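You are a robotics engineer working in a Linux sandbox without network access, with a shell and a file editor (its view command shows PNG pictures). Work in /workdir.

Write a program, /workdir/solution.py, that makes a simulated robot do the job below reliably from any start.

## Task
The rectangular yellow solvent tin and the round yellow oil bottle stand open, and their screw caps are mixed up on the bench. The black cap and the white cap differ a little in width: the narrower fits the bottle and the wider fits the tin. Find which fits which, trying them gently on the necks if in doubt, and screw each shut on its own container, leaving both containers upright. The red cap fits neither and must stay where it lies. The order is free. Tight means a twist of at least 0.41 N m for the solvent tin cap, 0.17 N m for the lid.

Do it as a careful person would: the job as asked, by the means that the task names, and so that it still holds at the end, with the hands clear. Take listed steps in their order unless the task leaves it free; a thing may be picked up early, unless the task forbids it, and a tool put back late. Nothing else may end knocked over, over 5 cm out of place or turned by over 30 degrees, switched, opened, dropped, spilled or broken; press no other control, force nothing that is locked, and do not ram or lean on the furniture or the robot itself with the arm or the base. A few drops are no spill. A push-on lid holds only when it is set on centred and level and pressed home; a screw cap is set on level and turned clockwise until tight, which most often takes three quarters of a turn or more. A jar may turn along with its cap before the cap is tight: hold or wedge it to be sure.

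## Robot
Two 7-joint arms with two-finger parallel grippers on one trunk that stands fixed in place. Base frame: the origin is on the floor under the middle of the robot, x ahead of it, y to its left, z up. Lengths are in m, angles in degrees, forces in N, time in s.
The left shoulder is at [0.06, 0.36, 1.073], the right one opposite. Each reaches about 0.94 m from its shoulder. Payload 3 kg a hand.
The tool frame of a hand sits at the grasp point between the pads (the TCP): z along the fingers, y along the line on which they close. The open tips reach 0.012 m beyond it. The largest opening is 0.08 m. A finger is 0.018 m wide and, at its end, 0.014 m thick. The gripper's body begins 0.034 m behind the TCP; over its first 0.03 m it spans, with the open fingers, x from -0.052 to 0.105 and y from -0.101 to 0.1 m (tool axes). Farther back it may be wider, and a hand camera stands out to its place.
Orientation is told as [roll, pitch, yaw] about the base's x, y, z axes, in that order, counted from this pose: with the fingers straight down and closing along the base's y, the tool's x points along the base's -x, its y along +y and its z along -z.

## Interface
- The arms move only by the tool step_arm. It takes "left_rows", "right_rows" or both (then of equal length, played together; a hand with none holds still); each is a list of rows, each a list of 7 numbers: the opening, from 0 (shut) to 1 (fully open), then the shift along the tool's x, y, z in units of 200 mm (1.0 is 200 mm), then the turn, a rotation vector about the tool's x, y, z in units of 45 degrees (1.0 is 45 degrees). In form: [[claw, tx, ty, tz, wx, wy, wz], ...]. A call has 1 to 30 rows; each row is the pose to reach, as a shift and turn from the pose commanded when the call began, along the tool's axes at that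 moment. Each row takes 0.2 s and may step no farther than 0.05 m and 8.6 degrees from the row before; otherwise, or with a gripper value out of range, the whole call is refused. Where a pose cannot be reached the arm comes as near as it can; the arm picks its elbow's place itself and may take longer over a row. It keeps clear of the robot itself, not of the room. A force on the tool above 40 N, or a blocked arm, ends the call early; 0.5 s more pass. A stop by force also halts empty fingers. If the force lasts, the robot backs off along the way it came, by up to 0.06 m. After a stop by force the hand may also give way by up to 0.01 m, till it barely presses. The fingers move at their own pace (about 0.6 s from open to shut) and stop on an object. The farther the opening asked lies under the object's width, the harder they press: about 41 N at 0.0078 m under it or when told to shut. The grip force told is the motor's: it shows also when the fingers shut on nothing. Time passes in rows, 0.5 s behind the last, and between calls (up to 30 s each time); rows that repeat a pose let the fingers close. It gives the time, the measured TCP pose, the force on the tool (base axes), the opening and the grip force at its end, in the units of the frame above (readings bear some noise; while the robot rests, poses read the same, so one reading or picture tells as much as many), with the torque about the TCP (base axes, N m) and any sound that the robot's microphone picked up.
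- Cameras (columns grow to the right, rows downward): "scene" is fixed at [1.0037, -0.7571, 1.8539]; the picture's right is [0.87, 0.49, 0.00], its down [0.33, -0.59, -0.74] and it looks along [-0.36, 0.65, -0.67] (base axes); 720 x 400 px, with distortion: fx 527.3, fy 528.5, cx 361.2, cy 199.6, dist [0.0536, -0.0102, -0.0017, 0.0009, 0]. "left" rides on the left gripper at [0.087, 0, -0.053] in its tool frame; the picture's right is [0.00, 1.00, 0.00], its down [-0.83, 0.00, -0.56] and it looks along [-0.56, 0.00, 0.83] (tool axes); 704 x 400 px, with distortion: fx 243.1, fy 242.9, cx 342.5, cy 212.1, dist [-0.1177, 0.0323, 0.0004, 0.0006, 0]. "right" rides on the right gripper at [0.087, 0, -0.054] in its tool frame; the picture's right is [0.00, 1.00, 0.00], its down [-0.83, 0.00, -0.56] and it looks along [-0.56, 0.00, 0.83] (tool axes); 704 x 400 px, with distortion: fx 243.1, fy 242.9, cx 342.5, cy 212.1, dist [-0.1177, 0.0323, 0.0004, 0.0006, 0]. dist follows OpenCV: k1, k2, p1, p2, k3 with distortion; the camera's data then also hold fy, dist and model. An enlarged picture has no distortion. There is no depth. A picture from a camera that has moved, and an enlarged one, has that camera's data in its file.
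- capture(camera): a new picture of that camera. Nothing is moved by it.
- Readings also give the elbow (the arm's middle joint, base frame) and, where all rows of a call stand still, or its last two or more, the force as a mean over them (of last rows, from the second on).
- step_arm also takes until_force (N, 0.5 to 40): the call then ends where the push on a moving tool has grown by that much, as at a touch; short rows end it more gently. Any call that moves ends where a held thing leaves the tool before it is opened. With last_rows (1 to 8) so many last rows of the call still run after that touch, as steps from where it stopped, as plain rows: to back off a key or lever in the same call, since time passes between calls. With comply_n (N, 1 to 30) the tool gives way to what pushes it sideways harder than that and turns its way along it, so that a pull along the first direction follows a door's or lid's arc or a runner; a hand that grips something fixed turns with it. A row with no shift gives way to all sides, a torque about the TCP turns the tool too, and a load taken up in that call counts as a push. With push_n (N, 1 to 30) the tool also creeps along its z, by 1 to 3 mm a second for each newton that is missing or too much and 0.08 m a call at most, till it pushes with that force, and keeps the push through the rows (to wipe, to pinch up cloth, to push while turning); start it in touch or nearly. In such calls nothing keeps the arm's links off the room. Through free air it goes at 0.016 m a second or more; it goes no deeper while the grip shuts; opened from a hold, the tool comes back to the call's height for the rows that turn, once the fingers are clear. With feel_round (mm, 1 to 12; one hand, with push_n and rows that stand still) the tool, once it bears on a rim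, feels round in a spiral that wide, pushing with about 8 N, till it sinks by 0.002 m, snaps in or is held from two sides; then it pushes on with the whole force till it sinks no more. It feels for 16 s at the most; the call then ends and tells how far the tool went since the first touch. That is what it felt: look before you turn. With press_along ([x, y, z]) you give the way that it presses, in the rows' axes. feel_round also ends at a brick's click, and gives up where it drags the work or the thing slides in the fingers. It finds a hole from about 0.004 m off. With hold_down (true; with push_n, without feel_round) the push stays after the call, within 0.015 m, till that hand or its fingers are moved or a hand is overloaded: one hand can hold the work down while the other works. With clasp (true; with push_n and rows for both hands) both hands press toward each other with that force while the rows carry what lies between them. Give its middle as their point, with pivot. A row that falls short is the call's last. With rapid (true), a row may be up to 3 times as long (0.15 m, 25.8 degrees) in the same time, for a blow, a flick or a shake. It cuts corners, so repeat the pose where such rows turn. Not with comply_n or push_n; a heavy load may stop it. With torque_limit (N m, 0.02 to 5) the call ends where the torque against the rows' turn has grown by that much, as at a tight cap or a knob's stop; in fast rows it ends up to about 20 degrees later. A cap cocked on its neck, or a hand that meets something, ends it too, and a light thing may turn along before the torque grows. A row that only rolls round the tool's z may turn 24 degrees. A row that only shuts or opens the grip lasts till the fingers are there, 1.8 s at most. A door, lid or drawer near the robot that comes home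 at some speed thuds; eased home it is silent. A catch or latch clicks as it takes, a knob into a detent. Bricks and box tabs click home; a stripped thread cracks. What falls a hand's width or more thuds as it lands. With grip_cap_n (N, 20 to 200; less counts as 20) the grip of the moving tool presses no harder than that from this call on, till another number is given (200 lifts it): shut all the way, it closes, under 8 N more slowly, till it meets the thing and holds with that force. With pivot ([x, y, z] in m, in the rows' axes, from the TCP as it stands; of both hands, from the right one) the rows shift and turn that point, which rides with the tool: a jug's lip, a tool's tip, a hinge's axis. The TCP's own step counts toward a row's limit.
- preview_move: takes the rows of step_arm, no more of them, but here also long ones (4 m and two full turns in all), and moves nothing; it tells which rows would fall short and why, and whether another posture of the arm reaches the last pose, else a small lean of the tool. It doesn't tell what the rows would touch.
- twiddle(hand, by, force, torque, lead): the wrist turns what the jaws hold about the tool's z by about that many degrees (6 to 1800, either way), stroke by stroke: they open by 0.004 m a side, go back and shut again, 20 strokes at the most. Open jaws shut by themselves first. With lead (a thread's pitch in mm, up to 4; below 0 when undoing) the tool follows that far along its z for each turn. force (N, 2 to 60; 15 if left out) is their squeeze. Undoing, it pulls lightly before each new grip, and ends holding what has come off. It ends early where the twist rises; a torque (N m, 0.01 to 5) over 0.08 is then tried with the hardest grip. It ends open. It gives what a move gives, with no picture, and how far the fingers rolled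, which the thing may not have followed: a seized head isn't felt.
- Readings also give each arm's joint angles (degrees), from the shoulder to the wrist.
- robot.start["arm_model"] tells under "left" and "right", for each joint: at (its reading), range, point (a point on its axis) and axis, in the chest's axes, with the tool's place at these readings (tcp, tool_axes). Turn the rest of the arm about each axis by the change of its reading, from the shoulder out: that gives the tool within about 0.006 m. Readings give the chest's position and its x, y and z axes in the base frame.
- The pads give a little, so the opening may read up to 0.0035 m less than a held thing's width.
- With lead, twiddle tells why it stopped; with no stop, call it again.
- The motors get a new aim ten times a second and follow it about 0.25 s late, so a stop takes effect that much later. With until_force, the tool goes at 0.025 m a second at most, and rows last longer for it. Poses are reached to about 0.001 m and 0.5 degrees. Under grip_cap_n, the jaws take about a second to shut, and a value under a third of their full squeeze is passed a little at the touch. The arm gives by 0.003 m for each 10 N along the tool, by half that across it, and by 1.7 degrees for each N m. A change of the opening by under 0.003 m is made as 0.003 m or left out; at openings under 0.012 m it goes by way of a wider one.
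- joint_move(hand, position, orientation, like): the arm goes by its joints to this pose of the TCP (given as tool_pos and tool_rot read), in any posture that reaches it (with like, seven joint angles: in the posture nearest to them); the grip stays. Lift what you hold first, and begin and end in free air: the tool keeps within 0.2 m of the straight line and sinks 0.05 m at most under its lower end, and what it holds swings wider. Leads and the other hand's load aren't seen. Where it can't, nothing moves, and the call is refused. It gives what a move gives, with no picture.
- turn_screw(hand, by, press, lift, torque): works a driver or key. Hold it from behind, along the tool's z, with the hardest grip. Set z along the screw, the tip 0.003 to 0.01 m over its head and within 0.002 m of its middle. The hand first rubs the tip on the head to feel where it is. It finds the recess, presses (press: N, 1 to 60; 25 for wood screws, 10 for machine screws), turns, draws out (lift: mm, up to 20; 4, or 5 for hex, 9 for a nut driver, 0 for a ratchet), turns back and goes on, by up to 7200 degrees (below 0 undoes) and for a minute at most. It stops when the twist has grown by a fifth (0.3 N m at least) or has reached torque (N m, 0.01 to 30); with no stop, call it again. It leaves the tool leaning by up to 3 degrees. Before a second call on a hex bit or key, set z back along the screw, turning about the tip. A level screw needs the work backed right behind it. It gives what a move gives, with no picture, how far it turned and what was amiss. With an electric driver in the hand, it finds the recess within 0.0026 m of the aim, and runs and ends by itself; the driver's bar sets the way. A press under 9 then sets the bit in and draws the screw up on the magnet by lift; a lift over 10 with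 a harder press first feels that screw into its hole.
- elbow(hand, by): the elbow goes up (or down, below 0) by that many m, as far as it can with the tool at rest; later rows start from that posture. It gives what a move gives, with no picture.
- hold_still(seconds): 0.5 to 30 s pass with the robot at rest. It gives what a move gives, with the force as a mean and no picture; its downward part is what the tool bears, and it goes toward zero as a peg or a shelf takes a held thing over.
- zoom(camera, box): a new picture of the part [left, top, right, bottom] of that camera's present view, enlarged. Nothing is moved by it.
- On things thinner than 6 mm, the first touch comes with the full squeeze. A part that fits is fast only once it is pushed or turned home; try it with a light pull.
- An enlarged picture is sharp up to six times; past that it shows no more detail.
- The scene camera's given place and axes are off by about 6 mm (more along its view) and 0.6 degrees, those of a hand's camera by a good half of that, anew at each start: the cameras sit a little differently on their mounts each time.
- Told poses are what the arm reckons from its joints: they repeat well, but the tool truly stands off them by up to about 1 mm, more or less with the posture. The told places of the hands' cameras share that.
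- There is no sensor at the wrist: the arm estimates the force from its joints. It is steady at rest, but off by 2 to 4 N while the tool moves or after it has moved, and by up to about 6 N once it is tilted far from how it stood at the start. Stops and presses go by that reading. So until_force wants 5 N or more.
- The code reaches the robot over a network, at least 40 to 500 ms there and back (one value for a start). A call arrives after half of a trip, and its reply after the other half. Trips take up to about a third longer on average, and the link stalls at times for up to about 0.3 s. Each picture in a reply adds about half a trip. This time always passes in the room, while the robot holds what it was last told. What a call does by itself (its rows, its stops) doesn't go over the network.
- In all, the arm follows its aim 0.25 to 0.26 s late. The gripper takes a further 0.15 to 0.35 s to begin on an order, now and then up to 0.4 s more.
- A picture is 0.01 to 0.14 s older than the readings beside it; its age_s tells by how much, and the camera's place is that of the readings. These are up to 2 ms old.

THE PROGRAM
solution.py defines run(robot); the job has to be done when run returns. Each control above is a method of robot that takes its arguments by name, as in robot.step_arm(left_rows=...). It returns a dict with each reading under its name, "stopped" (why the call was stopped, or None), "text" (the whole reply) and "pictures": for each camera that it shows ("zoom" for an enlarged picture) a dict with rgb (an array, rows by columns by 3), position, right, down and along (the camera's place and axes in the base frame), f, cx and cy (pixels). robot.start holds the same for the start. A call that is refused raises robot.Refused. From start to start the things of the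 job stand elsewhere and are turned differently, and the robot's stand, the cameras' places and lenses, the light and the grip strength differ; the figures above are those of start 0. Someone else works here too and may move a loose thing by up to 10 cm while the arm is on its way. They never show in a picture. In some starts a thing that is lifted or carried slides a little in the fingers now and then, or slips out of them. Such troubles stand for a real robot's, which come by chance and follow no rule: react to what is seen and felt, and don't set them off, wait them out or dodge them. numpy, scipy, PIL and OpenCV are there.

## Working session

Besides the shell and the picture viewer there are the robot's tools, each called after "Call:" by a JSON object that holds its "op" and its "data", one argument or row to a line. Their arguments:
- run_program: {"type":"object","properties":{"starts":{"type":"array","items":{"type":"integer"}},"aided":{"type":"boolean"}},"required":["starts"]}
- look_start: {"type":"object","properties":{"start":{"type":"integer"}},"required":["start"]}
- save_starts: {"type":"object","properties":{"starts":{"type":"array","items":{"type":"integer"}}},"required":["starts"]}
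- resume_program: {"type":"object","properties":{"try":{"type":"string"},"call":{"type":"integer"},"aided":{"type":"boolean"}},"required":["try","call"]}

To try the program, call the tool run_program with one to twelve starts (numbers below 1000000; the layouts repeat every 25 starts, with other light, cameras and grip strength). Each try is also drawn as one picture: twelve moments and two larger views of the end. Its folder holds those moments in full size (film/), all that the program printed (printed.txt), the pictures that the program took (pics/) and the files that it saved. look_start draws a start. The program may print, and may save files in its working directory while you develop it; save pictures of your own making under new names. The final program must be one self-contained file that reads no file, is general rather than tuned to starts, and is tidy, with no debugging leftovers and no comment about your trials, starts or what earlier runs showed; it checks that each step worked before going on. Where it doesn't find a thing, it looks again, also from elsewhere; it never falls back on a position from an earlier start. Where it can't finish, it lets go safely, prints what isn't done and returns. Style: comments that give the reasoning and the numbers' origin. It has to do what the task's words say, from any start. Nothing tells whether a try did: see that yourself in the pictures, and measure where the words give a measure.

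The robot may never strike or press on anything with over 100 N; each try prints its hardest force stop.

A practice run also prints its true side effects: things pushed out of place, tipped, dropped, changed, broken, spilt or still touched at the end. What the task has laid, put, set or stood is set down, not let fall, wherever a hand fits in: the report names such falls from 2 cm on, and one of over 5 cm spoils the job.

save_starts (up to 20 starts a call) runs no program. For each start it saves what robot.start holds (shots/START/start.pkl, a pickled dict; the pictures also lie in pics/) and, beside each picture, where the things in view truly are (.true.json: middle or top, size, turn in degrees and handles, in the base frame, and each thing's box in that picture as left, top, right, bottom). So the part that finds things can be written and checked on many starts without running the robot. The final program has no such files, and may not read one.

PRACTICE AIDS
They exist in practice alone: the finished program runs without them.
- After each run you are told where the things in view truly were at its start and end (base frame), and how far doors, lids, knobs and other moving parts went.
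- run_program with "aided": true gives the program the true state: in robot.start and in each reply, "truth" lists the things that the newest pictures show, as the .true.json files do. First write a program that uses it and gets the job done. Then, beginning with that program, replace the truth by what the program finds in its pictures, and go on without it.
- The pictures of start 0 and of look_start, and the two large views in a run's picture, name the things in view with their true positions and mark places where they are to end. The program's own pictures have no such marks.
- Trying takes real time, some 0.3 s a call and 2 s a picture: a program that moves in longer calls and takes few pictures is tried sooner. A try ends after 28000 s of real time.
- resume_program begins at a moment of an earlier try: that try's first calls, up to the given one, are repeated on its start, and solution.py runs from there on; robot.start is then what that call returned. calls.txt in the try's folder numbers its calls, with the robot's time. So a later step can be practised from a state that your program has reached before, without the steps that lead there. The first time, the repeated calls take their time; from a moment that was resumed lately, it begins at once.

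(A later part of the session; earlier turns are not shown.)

```bash
cd /workdir; cat src/c_plan.py
```

```text
# ------------------------------------------------------------------- the robot
SIDE = {'left': 1, 'right': -1}
OTHER = {'left': 'right', 'right': 'left'}
UPPER_ARM, FOREARM = 0.3266, 0.3928     # shoulder to elbow to wrist, from the arm's model
WRIST_BACK, WRIST_OUT = 0.207, 0.088    # the wrist lies behind the TCP and towards the elbow
STRETCH = 0.71                          # 9 mm short of their sum, the straight arm

# A hand's pose. With pitch 0 the fingers point down; with more they lean towards
# the heading `yaw`. The camera rides on the side opposite to that heading.
Pose = namedtuple('Pose', 'x y z yaw pitch', defaults=(0.0,))

OPEN, AJAR = 0.08, 0.054                # finger openings: for a container's body, for a cap or neck
CLEAR = 1.075                           # nothing on the bench's front strip is this high
PINCH_Z = {'tin': 1.046, 'bottle': 1.007, 'white': 0.875, 'black': 0.875}   # fingertips 2 to 3 mm off what is below
TIN_BODY_Z = 1.021                      # the hand then just clears the tin's cap
# The holding hand comes in almost level, camera down. At this pitch and these heights
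# its camera clears the bench and its back clears the fingers that turn the cap.
HOLD_PITCH = 70.0
HOLD_Z = {'tin': 0.975, 'bottle': 0.953}
HOLD_BACK = {'tin': 0.036, 'bottle': 0.004}     # grip this far short of the container's middle
SWING = 30.0                            # the turning fingers have this much room either way
SEAT_Z = {'tin': 1.0526, 'bottle': 1.0144}      # TCP when a cap has sunk to the start of the thread
SIGHT = 0.055                           # from this high over a neck a held cap does not hide it


def shoulder(hand):
    return np.array([0.06, 0.36 * SIDE[hand], 1.073])


def tool_axes(yaw, pitch):
    """Rotation matrices (columns: the tool's x, y, z) for a yaw and pitch."""
    lean = np.radians(pitch)[..., None]
    y = heading(np.asarray(yaw) + 90.0)
    z = np.sin(lean) * heading(yaw) - np.cos(lean) * np.array([0, 0, 1.0])
    return np.stack([np.cross(y, z), y, z], -1)


@lru_cache(None)
def hand_points(opening):
    """Points on the outline of a hand, in its tool frame."""
    half = opening / 2
    fingers = [(x, s * (half + out), z) for x in (-0.009, 0.009) for s in (-1, 1)
               for out, z in ((0.0, 0.012), (0.014, 0.012), (0.026, -0.022))]
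    body = [(s * x, y, z) for s in (-1, 1) for y in np.linspace(-0.104, 0.104, 9)
            for x, z in ((0.018, -0.034), (0.026, -0.06), (0.03, -0.1))]
    back = list(product([-0.052], (-0.016, 0.016), (-0.048, -0.084)))
    camera = list(product((0.075, 0.111), (-0.018, 0.018), (-0.047, -0.083)))
    return np.array(fingers + body + back + camera)


@lru_cache(4096)
def clear_height(pitch):
    return round(CLEAR + 0.01 - float((hand_points(OPEN) @ tool_axes(0.0, pitch)[2]).min()), 3)


def hover(pose):
    """The pose straight above, with the whole hand clear of everything on the bench."""
    return pose._replace(z=clear_height(pose.pitch))


def backed(pose, by):
    """The pose shifted towards the side of its camera."""
    x, y, _ = np.array(pose[:3]) - by * heading(pose.yaw)
    return pose._replace(x=x, y=y)


def lookout(pose):
    """From here the camera sees what lies at the pose; a leaning hand is partly righted about its wrist."""
    above = hover(pose._replace(pitch=0.6 * pose.pitch))
    swing = WRIST_BACK * (np.sin(np.radians(pose.pitch)) - np.sin(np.radians(above.pitch)))
    return backed(above, swing)._replace(z=above.z + 0.04)


def standoff(turn):
    """From here the turning hand watches the neck while the holding hand comes down."""
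    return backed(turn._replace(z=1.15, yaw=np.copysign(90, turn.yaw)), 0.15)


def between(way, step, turn):
    """The poses along straight lines through the given ones, this finely spaced."""
    way = np.array(way, float)
    poses = [way[:1]]
    for a, b in zip(way, way[1:]):
        n = max(1, int(np.ceil(max(np.linalg.norm(b[:3] - a[:3]) / step, np.linalg.norm(b[3:] - a[3:]) / turn))))
        poses.append(np.linspace(a, b, n + 1)[1:])
    return np.concatenate(poses)


def dot(a, b):
    return (a * b).sum(-1, keepdims=True)


def wrists(hand, poses):
    """The wrist's place and the forearm's direction in these poses.

    The arm keeps its elbow up, in the upright plane through shoulder and wrist.
    """
    tcp, z = poses[:, :3], tool_axes(poses[:, 3], poses[:, 4])[:, :, 2]
    forearm = unit(tcp - shoulder(hand))
    for _ in range(3):
        wrist = tcp - WRIST_BACK * z - WRIST_OUT * unit(forearm - dot(forearm, z) * z)
        span = np.linalg.norm(wrist - shoulder(hand), axis=1, keepdims=True)
        ahead = (wrist - shoulder(hand)) / span
        up = unit([0, 0, 1] - ahead[:, 2:] * ahead)
        # The forearm's axis passes 0.0825 above the elbow joint, which dips it by 0.21 rad more.
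        dip = np.arccos(np.minimum((span ** 2 + FOREARM ** 2 - UPPER_ARM ** 2) / (2 * span * FOREARM), 1)) + 0.21
        forearm = np.cos(dip) * ahead - np.sin(dip) * up
    return wrist, forearm


def within_reach(hand, poses):
    """Poses too far out are drawn in towards the shoulder: an arm that has gone straight may not fold again."""
    poses = poses.copy()
    for _ in range(3):
        line = wrists(hand, poses)[0] - shoulder(hand)
        excess = np.linalg.norm(line, axis=1, keepdims=True) - STRETCH - 0.004
        poses[:, :2] -= np.maximum(excess, 0) * unit(line[:, :2])
    return poses


def arm_balls(hand, poses, opening):
    """Balls (x, y, z, r) that fill the hand and forearm in these poses, and the reach to spare."""
    tcp, axes = poses[:, :3], tool_axes(poses[:, 3], poses[:, 4])
    z = axes[:, :, 2]
    wrist, forearm = wrists(hand, poses)
    line = wrist - shoulder(hand)
    inward = SIDE[hand] * unit(np.cross(z, forearm))     # the wrist's housing stands out to this side
    links = [(tcp - back * z, 0.048) for back in (0.14, 0.19, 0.24)]
    links += [(wrist - back * forearm + out * inward, r) for back, out, r in (
        (0, 0, 0.058), (0, 0.075, 0.058), (0.08, 0.085, 0.045), (0.16, 0.06, 0.05),
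        (0.22, 0, 0.06), (0.3, 0, 0.06))]
    points = tcp[:, None] + hand_points(opening) @ axes.transpose(0, 2, 1)
    balls = [np.c_[points.reshape(-1, 3), np.zeros(points.size // 3)]]
    balls += [np.c_[centres, np.full(len(centres), r)] for centres, r in links]

    # The last joint has -119 to 209 degrees; the wrist must not come near straight.
    roll = SIDE[hand] * (np.degrees(np.arctan2(line[:, 1], line[:, 0])) - poses[:, 3])
    if roll.min() < -95 or roll.max() > 188 or dot(forearm, z).max() > 0.92:
        return np.concatenate(balls), -1.0
    return np.concatenate(balls), STRETCH - np.linalg.norm(line, axis=1).max()


# -------------------------------------------------------------------- planning
# For the room that a motion needs, everything is a set of upright columns (x, y, z, r):
# z is the top of a standing thing, and the underside of a moving one.
TIGHT, ROOMY = 0.007, 0.03      # less room than the first is refused, more than the second is not sought
# Things are carried just off the bench, so that one that slips cannot fall far. Only where there is no
# way round do they go over the caps, with room to slide down the whole depth of the grip.
LOW, HIGH = 0.015, 0.042
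# An upright cap or neck can wedge in the groove that runs along each pad, and then hangs on one finger
# when the hand opens. So what is to be set down free is pinched by a leaning hand, across the groove.
LEANS = (12, -12, 20, -20, 35, -35, 45, -45)
# Pitches at which a tumbled cap is taken and let go; beyond -55 and 30 the hand would touch the bench.
# A cap on its side falls flat once it is tipped by 32 degrees, an upturned one needs 72.
TIPS = {90: ((20, -45), (-45, 20), (12, -48), (-30, 28)), 180: ((30, -55), (-55, 30))}
HALF_TURNS, QUARTER_TURNS = (-360, -180, 0, 180, 360), (-270, -90, 90, 270)
PATIENCE = 150                  # s of computing after which the best plan so far is taken

Sweep = namedtuple('Sweep', 'hand way opening')         # a hand going through some poses
Haul = namedtuple('Haul', 'name way')                   # a thing going through some (x, y, z, yaw)
Grasp = namedtuple('Grasp', 'cost hand pose opening')
Shift = namedtuple('Shift', 'cost thing goal grasp way')
Closing = namedtuple('Closing', 'cost thing hand yaw grasp')    # the hand that turns, the other's yaw


def footprint(name):
    """Discs (along, across, r) that cover a thing's outline."""
    if name == 'tin':
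        return [(a, 0, 0.0305) for a in (-0.025, 0, 0.025)] + list(product((-0.0455, 0.0455), (-0.0205, 0.0205), [0.011]))
    return [(0, 0, {'bottle': BOTTLE_RADIUS, 'red': RED_RADIUS}.get(name, CAP_RADIUS['tin']))]


def placed(name, places):
    """The footprint's columns at each (x, y, z, yaw)."""
    ahead, aside = heading(places[:, 3]), heading(places[:, 3] + 90)
    return np.concatenate([np.c_[places[:, :3] + along * ahead + across * aside, np.full(len(places), r)]
                           for along, across, r in footprint(name)])


@lru_cache(4096)
def standing(thing):
    """The columns of a thing on the bench (a container: with its cap), or of a hand at rest."""
    if isinstance(thing, Sweep):
        balls, _ = arm_balls(thing.hand, np.array(thing.way), thing.opening)
        return balls + np.outer(balls[:, 3], [0, 0, 1, 0]) + [0, 0, 0, 0.008]
    cap = BENCH + 2 * CAP_RADIUS['tin'] if thing.tilt == 90 else CAP_TOP + 0.001
    top = {'tin': TIN_PLATE + 0.002, 'bottle': 0.985, 'red': RED_TOP}.get(thing.name, cap)
    body = placed(thing.name, np.array([[thing.x, thing.y, top, thing.yaw]]))
    if thing.name in CONTAINERS:
        return np.vstack([body, [*axis_of(thing, RIM[thing.name] + 0.007), 0.017]])
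    return body


@lru_cache(2048)
def moving(motion):
    """The columns that a motion passes through, and the room that the arm's reach leaves it."""
    if isinstance(motion, Haul):
        return placed(motion.name, between(motion.way, 0.015, 10)), ROOMY
    balls, spare = arm_balls(motion.hand, between(motion.way, 0.03, 12), motion.opening)
    balls[:, 2] -= balls[:, 3]
    return balls[balls[:, 2] < 1.2], 3 * spare if balls[:, 2].min() > BENCH + 0.001 else -1.0


@lru_cache(1 << 19)
def gap(motion, obstacle):
    a, b = moving(motion)[0], standing(obstacle)
    a = a[a[:, 2] < b[:, 2].max() + ROOMY, None]
    beside = np.hypot(a[..., 0] - b[:, 0], a[..., 1] - b[:, 1]) - a[..., 3] - b[:, 3]
    return float(np.maximum(beside, a[..., 2] - b[:, 2]).min(initial=ROOMY))


def price(room):
    """What scant room costs; one shift of a thing costs about 1."""
    return np.inf if room < TIGHT else 0.6 * max((ROOMY - room) / (ROOMY - TIGHT), 0) ** 2


def distance(a, b):
    return float(np.hypot(a.x - b.x, a.y - b.y))


def astray(thing, home):
    """Is a container too far from where it belongs? The job allows 5 cm and 30 degrees."""
    return distance(thing, home) > 0.035 or abs(wrap(thing.yaw - home.yaw)) > 20


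def carried(pose, thing, place):
    """The pose of a hand that holds a thing, once the thing is at this place instead."""
    turn = wrap(place.yaw - thing.yaw)
    arm = Rotation.from_euler('z', turn, degrees=True).apply([pose.x - thing.x, pose.y - thing.y, 0])
    return pose._replace(x=place.x + arm[0], y=place.y + arm[1], yaw=pose.yaw + turn)


def stance(thing, hand, yaw):
    """Poses of the holding hand and of the turning one, whose camera stays on the side away from it."""
    hold = Pose(*([thing.x, thing.y, HOLD_Z[thing.name]] - HOLD_BACK[thing.name] * heading(yaw)), yaw, HOLD_PITCH)
    return hold, Pose(*axis_of(thing, SEAT_Z[thing.name]), yaw - 180 * SIDE[hand])


def besides(world, name):
    return [thing for thing in world.values() if thing.name != name]


def total(steps):
    return sum(step.cost for step in steps)


def is_low(step):
    return isinstance(step, Closing) or step.way[0].z - step.grasp.pose.z < HIGH - 0.001


def spread(options):
    """Options next to each other in a ranking tend to fail alike, so ever more of them are skipped."""
    return [options[i * i] for i in range(20) if i * i < len(options)]


class Planner:
    """Finds which things to shift so that a container can be closed, and how to put them back.

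    A world is a dict of the things on the bench, by name.
    """

    def __init__(self, bare, edge, caps, homes, failures):
        self.edge = edge        # x of the bench's front edge
        self.caps = caps        # the cap's colour for each container
        self.homes = homes      # where the containers belong
        self.failures = failures    # (hand, pose) of steps that went wrong
        self.free = ndimage.distance_transform_edt(bare | (GRID_X < edge + 0.01)) * CELL
        self.fixed_room = lru_cache(None)(self.fixed_room)
        self.deadline = time.process_time() + PATIENCE

    def fixed_room(self, motion):
        """Room against reach, the bench's edge and all that is not bare wood, taken as high as the jar."""
        columns, spare = moving(motion)
        cell = [(columns[:, 0] - GRID_X[0, 0]) / CELL, (columns[:, 1] - GRID_Y[0, 0]) / CELL]
        beside = ndimage.map_coordinates(self.free, cell, order=0, mode='nearest') - columns[:, 3]
        if isinstance(motion, Haul):
            spare = columns[:, 0].min() - self.edge - 0.012     # it would still stand if it slipped there
        return float(min(spare, np.maximum(beside, columns[:, 2] - JAR_TOP).min()))

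    def room(self, motion, obstacles):
        room = self.fixed_room(motion)
        for obstacle in obstacles:
            if room < TIGHT:
                break
            room = min(room, gap(motion, obstacle))
        return room

    def shunned(self, hand, pose):
        """What has gone wrong twice is not tried in the same way again."""
        return sum(hand == who and np.all(np.abs(np.subtract(pose, where)) < [0.015, 0.015, 0.015, 10, 5])
                   for who, where in self.failures) > 1

    def fits(self, world, goal):
        stand = Haul(goal.name, ((goal.x, goal.y, BENCH, goal.yaw),))
        columns, _ = moving(stand)
        return min(self.room(stand, besides(world, goal.name)),
                   (columns[:, 0] - columns[:, 3]).min() - self.edge) > 2 * TIGHT

    def grasps(self, world, thing, hands, pitches):
        """The ways to take a thing from above, cheapest first. A leaning hand reaches farther."""
        found = []
        for hand, pitch in product(hands, pitches):
            pinch = Pose(*axis_of(thing, PINCH_Z[thing.name] + 0.002 * bool(pitch) + 0.001 * bool(thing.tilt)), 0, pitch)
            if thing.tilt == 90:    # across its width, nearer to the end that is to come out on top; or by its ends
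                x, y, _ = axis_of(thing) + 0.006 * heading(thing.yaw)
                poses = [(0.0, Pose(x, y, pinch.z, thing.yaw + turn, pitch), AJAR) for turn in HALF_TURNS]
                poses += [(0.5, pinch._replace(yaw=thing.yaw + turn), AJAR) for turn in QUARTER_TURNS]
            elif thing.name != 'tin':
                poses = [(0.0, pinch._replace(yaw=yaw), AJAR) for yaw in range(-195, 196, 15)]
            else:
                # The neck is off centre: the tin hangs level from it only if the fingers close lengthwise.
                poses = [(0.3, pinch._replace(yaw=thing.yaw + turn), AJAR) for turn in QUARTER_TURNS if pitch]
                body = Pose(thing.x, thing.y, TIN_BODY_Z + (0.006 if pitch else 0), 0, pitch)
                poses += [(0.0, body._replace(yaw=thing.yaw + turn), OPEN) for turn in HALF_TURNS
                          if abs(pitch) <= 20 or pitch == (35 if turn % 360 == 0 else -35)]
            for cost, pose, opening in poses:
                cost += price(self.room(Sweep(hand, (hover(pose), pose), opening), besides(world, thing.name)))
                if cost < np.inf and not self.shunned(hand, pose):
                    found.append(Grasp(cost + 0.007 * abs(pitch) + 0.0002 * abs(pose.yaw), hand, pose, opening))
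        return sorted(found)

    def closing(self, world, name):
        """The cheapest way to close this container where it stands, or None."""
        thing, others, found = world[name], besides(world, name), []
        for hand, side in SIDE.items():
            # The holding hand has to point across the robot's middle, else its wrist is at its limits.
            for across in [side * thing.yaw % 180] if name == 'tin' else (60, 75, 90):
                if not 52 <= across <= 100:
                    continue
                hold, turn = stance(thing, hand, side * across)
                low = turn._replace(z=turn.z - 0.003)
                turning = Sweep(hand, (turn._replace(z=RIM[name] + SIGHT + 0.01), low._replace(yaw=turn.yaw + SWING),
                                       low._replace(yaw=turn.yaw - SWING)), AJAR)
                cost = 0.005 * abs(across - 75) + price(self.room(turning, others))
                if cost < np.inf:
                    cost += price(self.room(Sweep(OTHER[hand], (hover(hold), hold), OPEN), others))
                if cost == np.inf or self.shunned(hand, turn):
                    continue
                if self.caps[name] not in world:
                    found.append(Closing(cost, thing, hand, side * across, None))
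                    continue
                for grasp in self.grasps(world, world[self.caps[name]], [hand], [0]):
                    fetch = standoff(turn), lookout(grasp.pose), hover(turn), hover(grasp.pose), grasp.pose
                    if gap(Sweep(hand, fetch, AJAR), Sweep(OTHER[hand], (hold,), OPEN)) > 2 * TIGHT:
                        found.append(Closing(cost + grasp.cost, thing, hand, side * across, grasp))
                        break
        return min(found, key=lambda closing: closing.cost, default=None)

    def hauls(self, world, thing, goal):
        """(cost, way) for carrying a thing: straight, or along a lane of the bench, turning on any one leg."""
        start, end = (thing.x, thing.y), (goal.x, goal.y)
        first, last = thing.yaw, thing.yaw + wrap(goal.yaw - thing.yaw)
        lanes = [round(self.edge + x, 3) for x in (0.03, 0.06, 0.12, 0.16, 0.19, 0.22)]
        corners = {(start, end)} | {((x, a), (x, b)) for x in lanes
                                    for a, b in combinations_with_replacement((thing.y, goal.y), 2)}
        ends = [Haul(thing.name, ((*xy, BENCH + LOW, yaw),)) for xy, yaw in ((start, first), (end, last))]
        measures = [self.fixed_room] + [partial(gap, obstacle=other) for other in besides(world, thing.name)]
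        found = []
        for lift, (a, b), yaws in product((LOW, HIGH), corners, {(first, first), (first, last), (last, last)}):
            way = tuple((*xy, BENCH + lift, yaw) for xy, yaw in zip((start, a, b, end), (first, *yaws, last)))
            room = ROOMY
            for measure in measures:
                # Where it stands tight at either end, it has only to get no nearer on the way.
                during = measure(Haul(thing.name, way))
                room = min(room, during if during < min(map(measure, ends)) - 0.002 else max(during, 2 * TIGHT))
                if room < TIGHT:
                    break
            else:
                length = np.linalg.norm(np.diff([start, a, b, end], axis=0), axis=1).sum()
                found.append((length + price(room) + (2.0 if lift == HIGH else 0), way))
        found.sort()
        return [haul for lift in (LOW, HIGH) for haul in spread([h for h in found if h[1][0][2] == BENCH + lift])[:3]]

    def shift(self, world, goal):
        """A cheap way to bring a thing to its goal, and tip it if that has another tilt; or None."""
        thing, others = world[goal.name], besides(world, goal.name)
        tips = goal.tilt != thing.tilt
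        pitches = dict(TIPS[thing.tilt] if tips else ((p, p) for p in (0,) * (thing.name == 'tin') + LEANS))

        def landing(grasp):
            down = carried(grasp.pose, thing, goal)._replace(pitch=pitches[grasp.pose.pitch])
            return price(self.room(Sweep(grasp.hand, (hover(down), down), grasp.opening), others))

        grasps = self.grasps(world, thing, SIDE, pitches)
        if tips and thing.tilt == 90:       # fingers that point at the open end lift the closed one
            grasps = [grasp for grasp in grasps if grasp.pose.pitch * heading(grasp.pose.yaw - thing.yaw)[0] < -1]
        grasps = sorted((grasp.cost + landing(grasp), grasp) for grasp in grasps)
        grasps = [(cost, grasp) for cost, grasp in grasps[:8] if cost < np.inf]
        for haul_cost, places in self.hauls(world, thing, goal) if grasps else ():
            for cost, grasp in grasps:
                way = [carried(grasp.pose._replace(z=grasp.pose.z + z - BENCH), thing, Thing(thing.name, x, y, yaw))
                       for x, y, z, yaw in between(places, 0.05, 15)]
                way = (*way, way[-1]._replace(pitch=pitches[grasp.pose.pitch]))
                if self.room(Sweep(grasp.hand, way, grasp.opening), others) >= TIGHT:
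                    return Shift(1 + self.detour(thing, goal) + haul_cost + cost, thing, goal, grasp, way)
        return None

    def righting(self, world, cap):
        """Shifts that tip a tumbled cap over once, with it and the containers moved first if need be; or None."""
        def goals(world, name):
            places = list(self.parkings(world, name))
            if name in CONTAINERS:
                return spread([goal for goal in places if distance(goal, cap) > 0.2])[:5]
            turns = (0, 60, -60, 120, -120) if cap.tilt == 90 else (0,)
            return [goal._replace(yaw=goal.yaw + turn) for goal in places[:4] + spread(places)[2:] for turn in turns]

        def tip(world, movers):
            if movers:
                for goal in goals(world, movers[0]) if time.process_time() < self.deadline else ():
                    first = self.shift(world, goal)
                    rest = first and tip({**world, goal.name: goal}, movers[1:])
                    if rest:
                        return [first] + rest
                return None
            now = world[cap.name]
            if not self.grasps(world, now, SIDE, dict(TIPS[cap.tilt])):
                return None
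            shifts = (self.shift(world, goal._replace(tilt=cap.tilt - 90)) for goal in goals(world, cap.name))
            return sorted(islice(filter(None, shifts), 4), key=lambda shift: shift.cost + self.bother(now, shift.goal))[:1]

        near, far = sorted(CONTAINERS, key=lambda name: distance(world[name], cap))
        orders = [blockers + own for blockers in ((), (near,), (far,), (near, far), (far, near)) for own in ((), (cap.name,))]
        return next(filter(None, (tip(world, movers) for movers in orders)), None)

    def detour(self, thing, goal):
        """The later shifts that this one makes needful (1) or needless (-1)."""
        home = self.homes.get(thing.name)
        return int(astray(goal, home)) - int(astray(thing, home)) if home else 0

    def bother(self, thing, goal):
        brink = 0 if thing.name in CONTAINERS else 4 * max(self.edge + 0.07 - goal.x, 0)     # a cap may roll off
        return self.detour(thing, goal) + distance(thing, goal) + 0.001 * abs(wrap(goal.yaw - thing.yaw)) + brink

    def places(self, thing, width, step, yaws):
        """A lattice over the bench's front strip, handiest places first. The tin may turn to these yaws."""
        xs = (np.round(self.edge, 2) + np.arange(0.04, 0.24, step)).round(3)
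        ys = np.arange(-width, width + 0.001, 1.25 * step).round(3)
        yaws = [thing.yaw + wrap(yaw - thing.yaw, 180) for yaw in yaws] if thing.name == 'tin' else [thing.yaw]
        goals = [thing._replace(x=x, y=y, yaw=round(wrap(yaw), 1)) for x, y, yaw in product(xs, ys, yaws)]
        return sorted(goals, key=lambda goal: self.bother(thing, goal))

    def parkings(self, world, name):
        thing, home = world[name], self.homes.get(name)
        goals = ([home] if home and astray(thing, home) else []) + self.places(thing, 0.5, 0.04, (thing.yaw, 90))
        return (goal for goal in goals if goal == home and self.vacant(world, goal) or self.fits(world, goal))

    @staticmethod
    def vacant(world, goal):
        """A container's own place need only be free; it has stood there before."""
        stand = Haul(goal.name, ((goal.x, goal.y, BENCH, goal.yaw),))
        return all(gap(stand, thing) > TIGHT for thing in besides(world, goal.name))

    def outcome(self, world, station, blockers):
        """The closing at a station once the blockers are out of the way, or None."""
        final = {name: thing for name, thing in world.items() if name not in blockers}
        if station != world[station.name] and not self.fits(final, station):
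            return None
        return self.closing({**final, station.name: station}, station.name)

    def arrange(self, world, station, blockers):
        """The shifts that move the blockers aside and the container to its station, then the closing."""
        if not blockers and station == world[station.name]:
            return [self.outcome(world, station, ())]
        for name in blockers + (station.name,) * (station != world[station.name]):
            rest = tuple(other for other in blockers if other != name)
            goals = self.parkings(world, name) if name in blockers else filter(partial(self.fits, world), [station])
            helpful = ((self.outcome({**world, name: goal}, station, rest), goal) for goal in goals)
            helpful = ((closing.cost + self.bother(world[name], goal), goal) for closing, goal in helpful if closing)
            for _, goal in spread(sorted(islice(helpful, 26))):
                shift = self.shift(world, goal)
                steps = shift and self.arrange({**world, name: goal}, station, rest)
                if steps:
                    return [shift] + steps
        return None

    def openings(self, world, names, shifts):
        """Some plans that close one of these containers after this many shifts, cheapest first."""
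        options = []
        for name in names:
            thing = world[name]
            movable = [other for other in world if other not in (name, 'red')]
            stations = self.places(thing, 0.25, 0.02, (60, 75, 90, 105, 120)) if shifts else []
            own = []
            for station, blockers in chain(product([thing], combinations(movable, shifts)),
                                           product(stations, combinations(movable, max(shifts - 1, 0)))):
                closing = self.outcome(world, station, blockers)
                if closing:
                    own.append((closing.cost + self.bother(thing, station), station, blockers))
            plans = (self.arrange(world, station, blockers) for _, station, blockers in spread(sorted(own)))
            options += islice(filter(None, plans), 3)
        return sorted(options, key=total)

    def after(self, world, steps):
        """The world once these steps are done."""
        world = dict(world)
        for step in steps:
            if isinstance(step, Shift):
                world[step.goal.name] = step.goal
            else:
                world.pop(self.caps[step.thing.name], None)
        return world

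    def plan(self, world, names):
        """Steps that close these containers and put both back, and how much of that they leave undone."""
        if not names:
            steps = self.put_back(world)
            return steps or [], int(steps is None)
        best, whole = ([], len(names) + 1), 0
        for shifts in range(5):
            for steps in self.openings(world, names, shifts):
                rest, undone = self.plan(self.after(world, steps), [n for n in names if n != steps[-1].thing.name])
                best = min(best, (steps + rest, undone), key=lambda plan: (plan[1], total(plan[0])))
                whole += not undone
                if whole > len(names) and all(map(is_low, best[0])) or whole > 4 or time.process_time() > self.deadline:
                    return best
            if whole and all(map(is_low, best[0])):
                break
        return best

    def put_back(self, world, spare=1):
        """Shifts that bring the containers home, with at most `spare` stops on the way; or None."""
        away = [name for name in CONTAINERS if astray(world[name], self.homes[name])]
        if not away:
            return []
        direct = [home._replace(x=home.x + dx, y=home.y + dy) for dx, dy in ((0, 0), (-0.02, 0), (0, 0.02), (0, -0.02))
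                  for home in map(self.homes.get, away)]
        direct = [(goal, spare) for goal in direct
                  if self.fits(world, goal) or goal == self.homes[goal.name] and self.vacant(world, goal)]
        stops = ((goal, spare - 1) for name in CONTAINERS if spare for goal in list(self.parkings(world, name))[::5])
        found = []
        for goal, left in chain(direct, stops):
            shift = self.shift(world, goal)
            steps = shift and self.put_back({**world, goal.name: goal}, left)
            if steps is not None:
                found.append([shift] + steps)
                if all(map(is_low, found[-1])) or len(found) > 8:
                    break
        return min(found, key=total, default=None)
```

```bash
cd /workdir; cat src/d_hands.py
```

```text
# ---------------------------------------------------------------------- moving
HOME = {hand: Pose(0.48, 0.45 * side, 1.2, 0.0) for hand, side in SIDE.items()}
# Plain rows between the upright and the holding posture pass a singular shoulder, so that
# change is made by the joints, clear of the bench. These joint angles keep the elbow up.
READY = {hand: Pose(0.5, 0.33 * side, 1.25, -75.0 * side, HOLD_PITCH) for hand, side in SIDE.items()}
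UPRIGHT_JOINTS = [0, -10, 0, 110, 0, 80, 0]
HOLDING_JOINTS = [17, 35, 4, 98, 98, 48, -135]
FULL_GRIP = 200                         # this cap on the grip force is none
LEVEL = np.diag([-1.0, 1.0, -1.0])      # the tool's axes at roll = pitch = yaw = 0


class Hands:
    """The robot's two hands and their cameras, in base coordinates."""

    def __init__(self, robot):
        self.robot = robot
        self.readings = robot.start
        self.opening = dict.fromkeys(SIDE, OPEN)
        self.before_grip = dict(self.opening)
        self.last_yaw = dict.fromkeys(SIDE, 0.0)
        self.wood = dict.fromkeys(SIDE)                         # the wood's colour in each camera
        self.misfit = {hand: np.zeros(3) for hand in SIDE}      # told less true camera place, tool axes
        self.first = {hand: (*self.frame(hand), Picture(robot.start['pictures'][hand])) for hand in SIDE}

    def read(self, hand, what):
        return np.array(self.readings[f'{hand}_{what}'])

    def frame(self, hand):
        turn = Rotation.from_euler('xyz', self.read(hand, 'tool_rot'), degrees=True)
        return self.read(hand, 'tool_pos'), turn.as_matrix() @ LEVEL

    def pose(self, hand):
        position, axes = self.frame(hand)
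        yaw = self.last_yaw[hand] + wrap(np.degrees(np.arctan2(-axes[0, 1], axes[1, 1])) - self.last_yaw[hand])
        return Pose(*position, yaw, np.degrees(np.arctan2(axes[:, 2] @ heading(yaw), -axes[2, 2])))

    def command(self, control, **arguments):
        try:
            self.readings = control(**arguments)
        except self.robot.Refused as refusal:
            raise Trouble(f'a move was refused: {refusal}') from refusal

    def play(self, rows, **options):
        """One call of step_arm; a row is a shift (m) and a turn (degrees) in the tool's axes."""
        count = max(map(len, rows.values()))
        for hand, own in rows.items():
            own = np.array(own)[np.minimum(np.arange(count), len(own) - 1)]
            options[hand + '_rows'] = np.c_[np.full(count, self.opening[hand] / OPEN), own[:, :3] / 0.2, own[:, 3:] / 45].tolist()
        self.command(self.robot.step_arm, **options)
        for hand in rows:
            self.last_yaw[hand] = self.pose(hand).yaw
        if 'left the tool' in (self.readings['stopped'] or ''):
            self.play({hand: np.zeros((3, 6)) for hand in rows})    # till the empty fingers have shut
            raise Trouble('something has slipped out of the fingers')
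        return self.readings['stopped']

    def follow(self, ways, step=0.04, turn=7.5, **options):
        """Lead each hand through its poses, as far out as it reaches. Gives the reason if that was cut short."""
        poses = {hand: within_reach(hand, between([self.pose(hand), *way], step, turn)[1:])
                 for hand, way in ways.items()}
        for start in range(0, max(map(len, poses.values())), 22):       # 22 rows turn by under half a turn
            parts = {hand: own[min(start, len(own) - 1):start + 22] for hand, own in poses.items()}
            stopped = self.play({hand: self.rows(hand, part) for hand, part in parts.items()}, **options)
            if stopped:
                return stopped
            for hand, part in parts.items():
                if np.any(np.abs(self.rows(hand, part[-1:])) > [0.008] * 3 + [4] * 3):
                    return f'the {hand} hand fell short'
        return None

    def rows(self, hand, poses):
        position, axes = self.frame(hand)
        turns = Rotation.from_matrix(axes.T @ tool_axes(poses[:, 3], poses[:, 4])).as_rotvec(degrees=True)
        return np.c_[(poses[:, :3] - position) @ axes, turns]

    def approach(self, ways, **options):
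        """As follow, where being cut short is trouble."""
        stopped = self.follow(ways, **options)
        if stopped:
            raise Trouble(stopped)

    def go(self, hand, *way, **options):
        """As approach, for one hand that has to get all the way."""
        self.approach({hand: way}, **options)
        if np.linalg.norm(self.read(hand, 'tool_pos') - way[-1][:3]) > 0.006:
            raise Trouble(f'the {hand} hand does not reach that far')

    def settle(self, hand, pose):
        """Every move ends up to 0.5 mm off; small further ones take out what matters of that."""
        for _ in range(4):
            now = self.pose(hand)
            if np.hypot(now.x - pose.x, now.y - pose.y) < 0.0003 and abs(now.z - pose.z) < 0.0007:
                break
            self.go(hand, pose, step=0.01)

    def rise(self, hand):
        """Straight up, till the hand is over everything."""
        now = self.pose(hand)
        if now.z < hover(now).z - 0.003:
            self.follow({hand: [hover(now)]}, step=0.025)

    def travel(self, hand, pose):
        self.rise(hand)
        self.go(hand, pose, step=0.03 if self.opening[hand] == 0 else 0.04)

    def lower(self, hand, pose):
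        """Down among the things, slowly, stopping at anything unforeseen."""
        self.go(hand, pose, step=0.01, until_force=14)

    def touch(self, hand, pose):
        """Down till the hand's load meets something, or to the pose. Gives the height reached.

        The force reading wanders by a few N, so a stop counts only when a second one confirms it.
        """
        height = np.inf
        while self.follow({hand: [pose]}, step=0.002, until_force=6) and self.holds(hand):
            before, height = height, self.pose(hand).z
            if height > before - 0.001:
                break
        return self.pose(hand).z

    def grip(self, hand, least, most, force=FULL_GRIP):
        """Shut the fingers on something of about this width, and give the width."""
        self.before_grip[hand], self.opening[hand] = max(self.opening[hand], AJAR), 0.0
        self.play({hand: np.zeros((4, 6))}, grip_cap_n=force)
        width = float(self.read(hand, 'opening'))
        if not least <= width <= most:
            raise Trouble(f'the {hand} hand shut to {width * 1000:.0f} mm, not on what it was meant to take')
        return width

    def twist(self, hand):
        """The twist between a turning hand and the one that holds against it; both feel it."""
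        holder = OTHER[hand]
        lever = self.read(holder, 'tool_pos') - self.read(hand, 'tool_pos')
        held = self.read(holder, 'wrist_torque') + np.cross(lever, self.read(holder, 'ft_force'))
        return (self.read(hand, 'wrist_torque')[2] - held[2]) / 2

    def is_fast(self, hand):
        """Does the held thing resist a light pull? The arm gives 4 mm to about 12 N, and then stays put."""
        pose = self.pose(hand)
        self.follow({hand: [pose._replace(z=pose.z + 0.004)]}, step=0.001)
        rise = self.pose(hand).z - pose.z
        self.follow({hand: [pose]}, step=0.002)
        return rise < 0.002

    def roll(self, hand, angle, **options):
        """Turn the hand clockwise about its own axis."""
        angles = np.linspace(0, angle, int(np.ceil(abs(angle) / 5)) + 1)[1:]
        self.play({hand: np.outer(angles, [0, 0, 0, 0, 0, 1])}, **options)

    def holds(self, hand):
        return self.opening[hand] == 0 and self.read(hand, 'opening') > 0.008

    def release(self, hand, opening=None):
        """Open the fingers, as far as they were before the grip unless told otherwise."""
        if self.opening[hand] == 0:
            self.opening[hand] = opening or self.before_grip[hand]
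            self.play({hand: np.zeros((4, 6))})

    def change_posture(self, hand, pose, joints):
        turn = Rotation.from_matrix(tool_axes(pose.yaw, pose.pitch) @ LEVEL).as_euler('xyz', degrees=True)
        self.command(self.robot.joint_move, hand=hand, position=list(pose[:3]), orientation=turn.tolist(), like=joints)
        self.last_yaw[hand] = pose.yaw

    def go_home(self):
        """Let go and withdraw. The turning hand leaves first, as it stands over the holding one."""
        for hand in sorted(SIDE, key=lambda hand: self.pose(hand).pitch):
            self.release(hand)
            self.rise(hand)
            self.opening[hand] = OPEN
            if self.pose(hand).pitch > HOLD_PITCH - 10:
                self.follow({hand: [READY[hand]]})
                self.change_posture(hand, HOME[hand], UPRIGHT_JOINTS)
            elif distance(self.pose(hand), HOME[hand]) > 0.01:
                self.follow({hand: [HOME[hand]]})
            # With the upper arm upright, joints 1 and 3 can wind against each other, and that adds up.
            if abs(self.read(hand, 'joint angles')[2]) > 12 or distance(self.pose(hand), HOME[hand]) > 0.01:
                self.change_posture(hand, HOME[hand], UPRIGHT_JOINTS)

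    def corrected(self, hand, data):
        return dict(data, position=data['position'] - self.frame(hand)[1] @ self.misfit[hand])

    def view(self, hand):
        view = View(self.corrected(hand, self.robot.capture(camera=hand)['pictures'][hand]), self.wood[hand])
        self.wood[hand] = view.wood
        return view

    def zoom(self, hand, point, radius):
        """An enlarged picture of this much round a point; the camera sits on the hand as it did at the start."""
        (position, axes), (first_position, first_axes, first) = self.frame(hand), self.first[hand]
        point = first_position + first_axes @ (axes.T @ (point - position) + self.misfit[hand])
        size = np.array(first.rgb.shape[1::-1])
        half = np.clip(first.focal[1] * radius / np.linalg.norm(point - first.origin), 34, 100)     # 34: six times
        reach = half * size / size[1]
        middle = np.clip(first.pixels(point), reach, size - reach)
        box = [int(v) for v in (*(middle - reach), *(middle + reach))]
        return Picture(self.corrected(hand, self.robot.zoom(camera=hand, box=box)['pictures']['zoom']))
```

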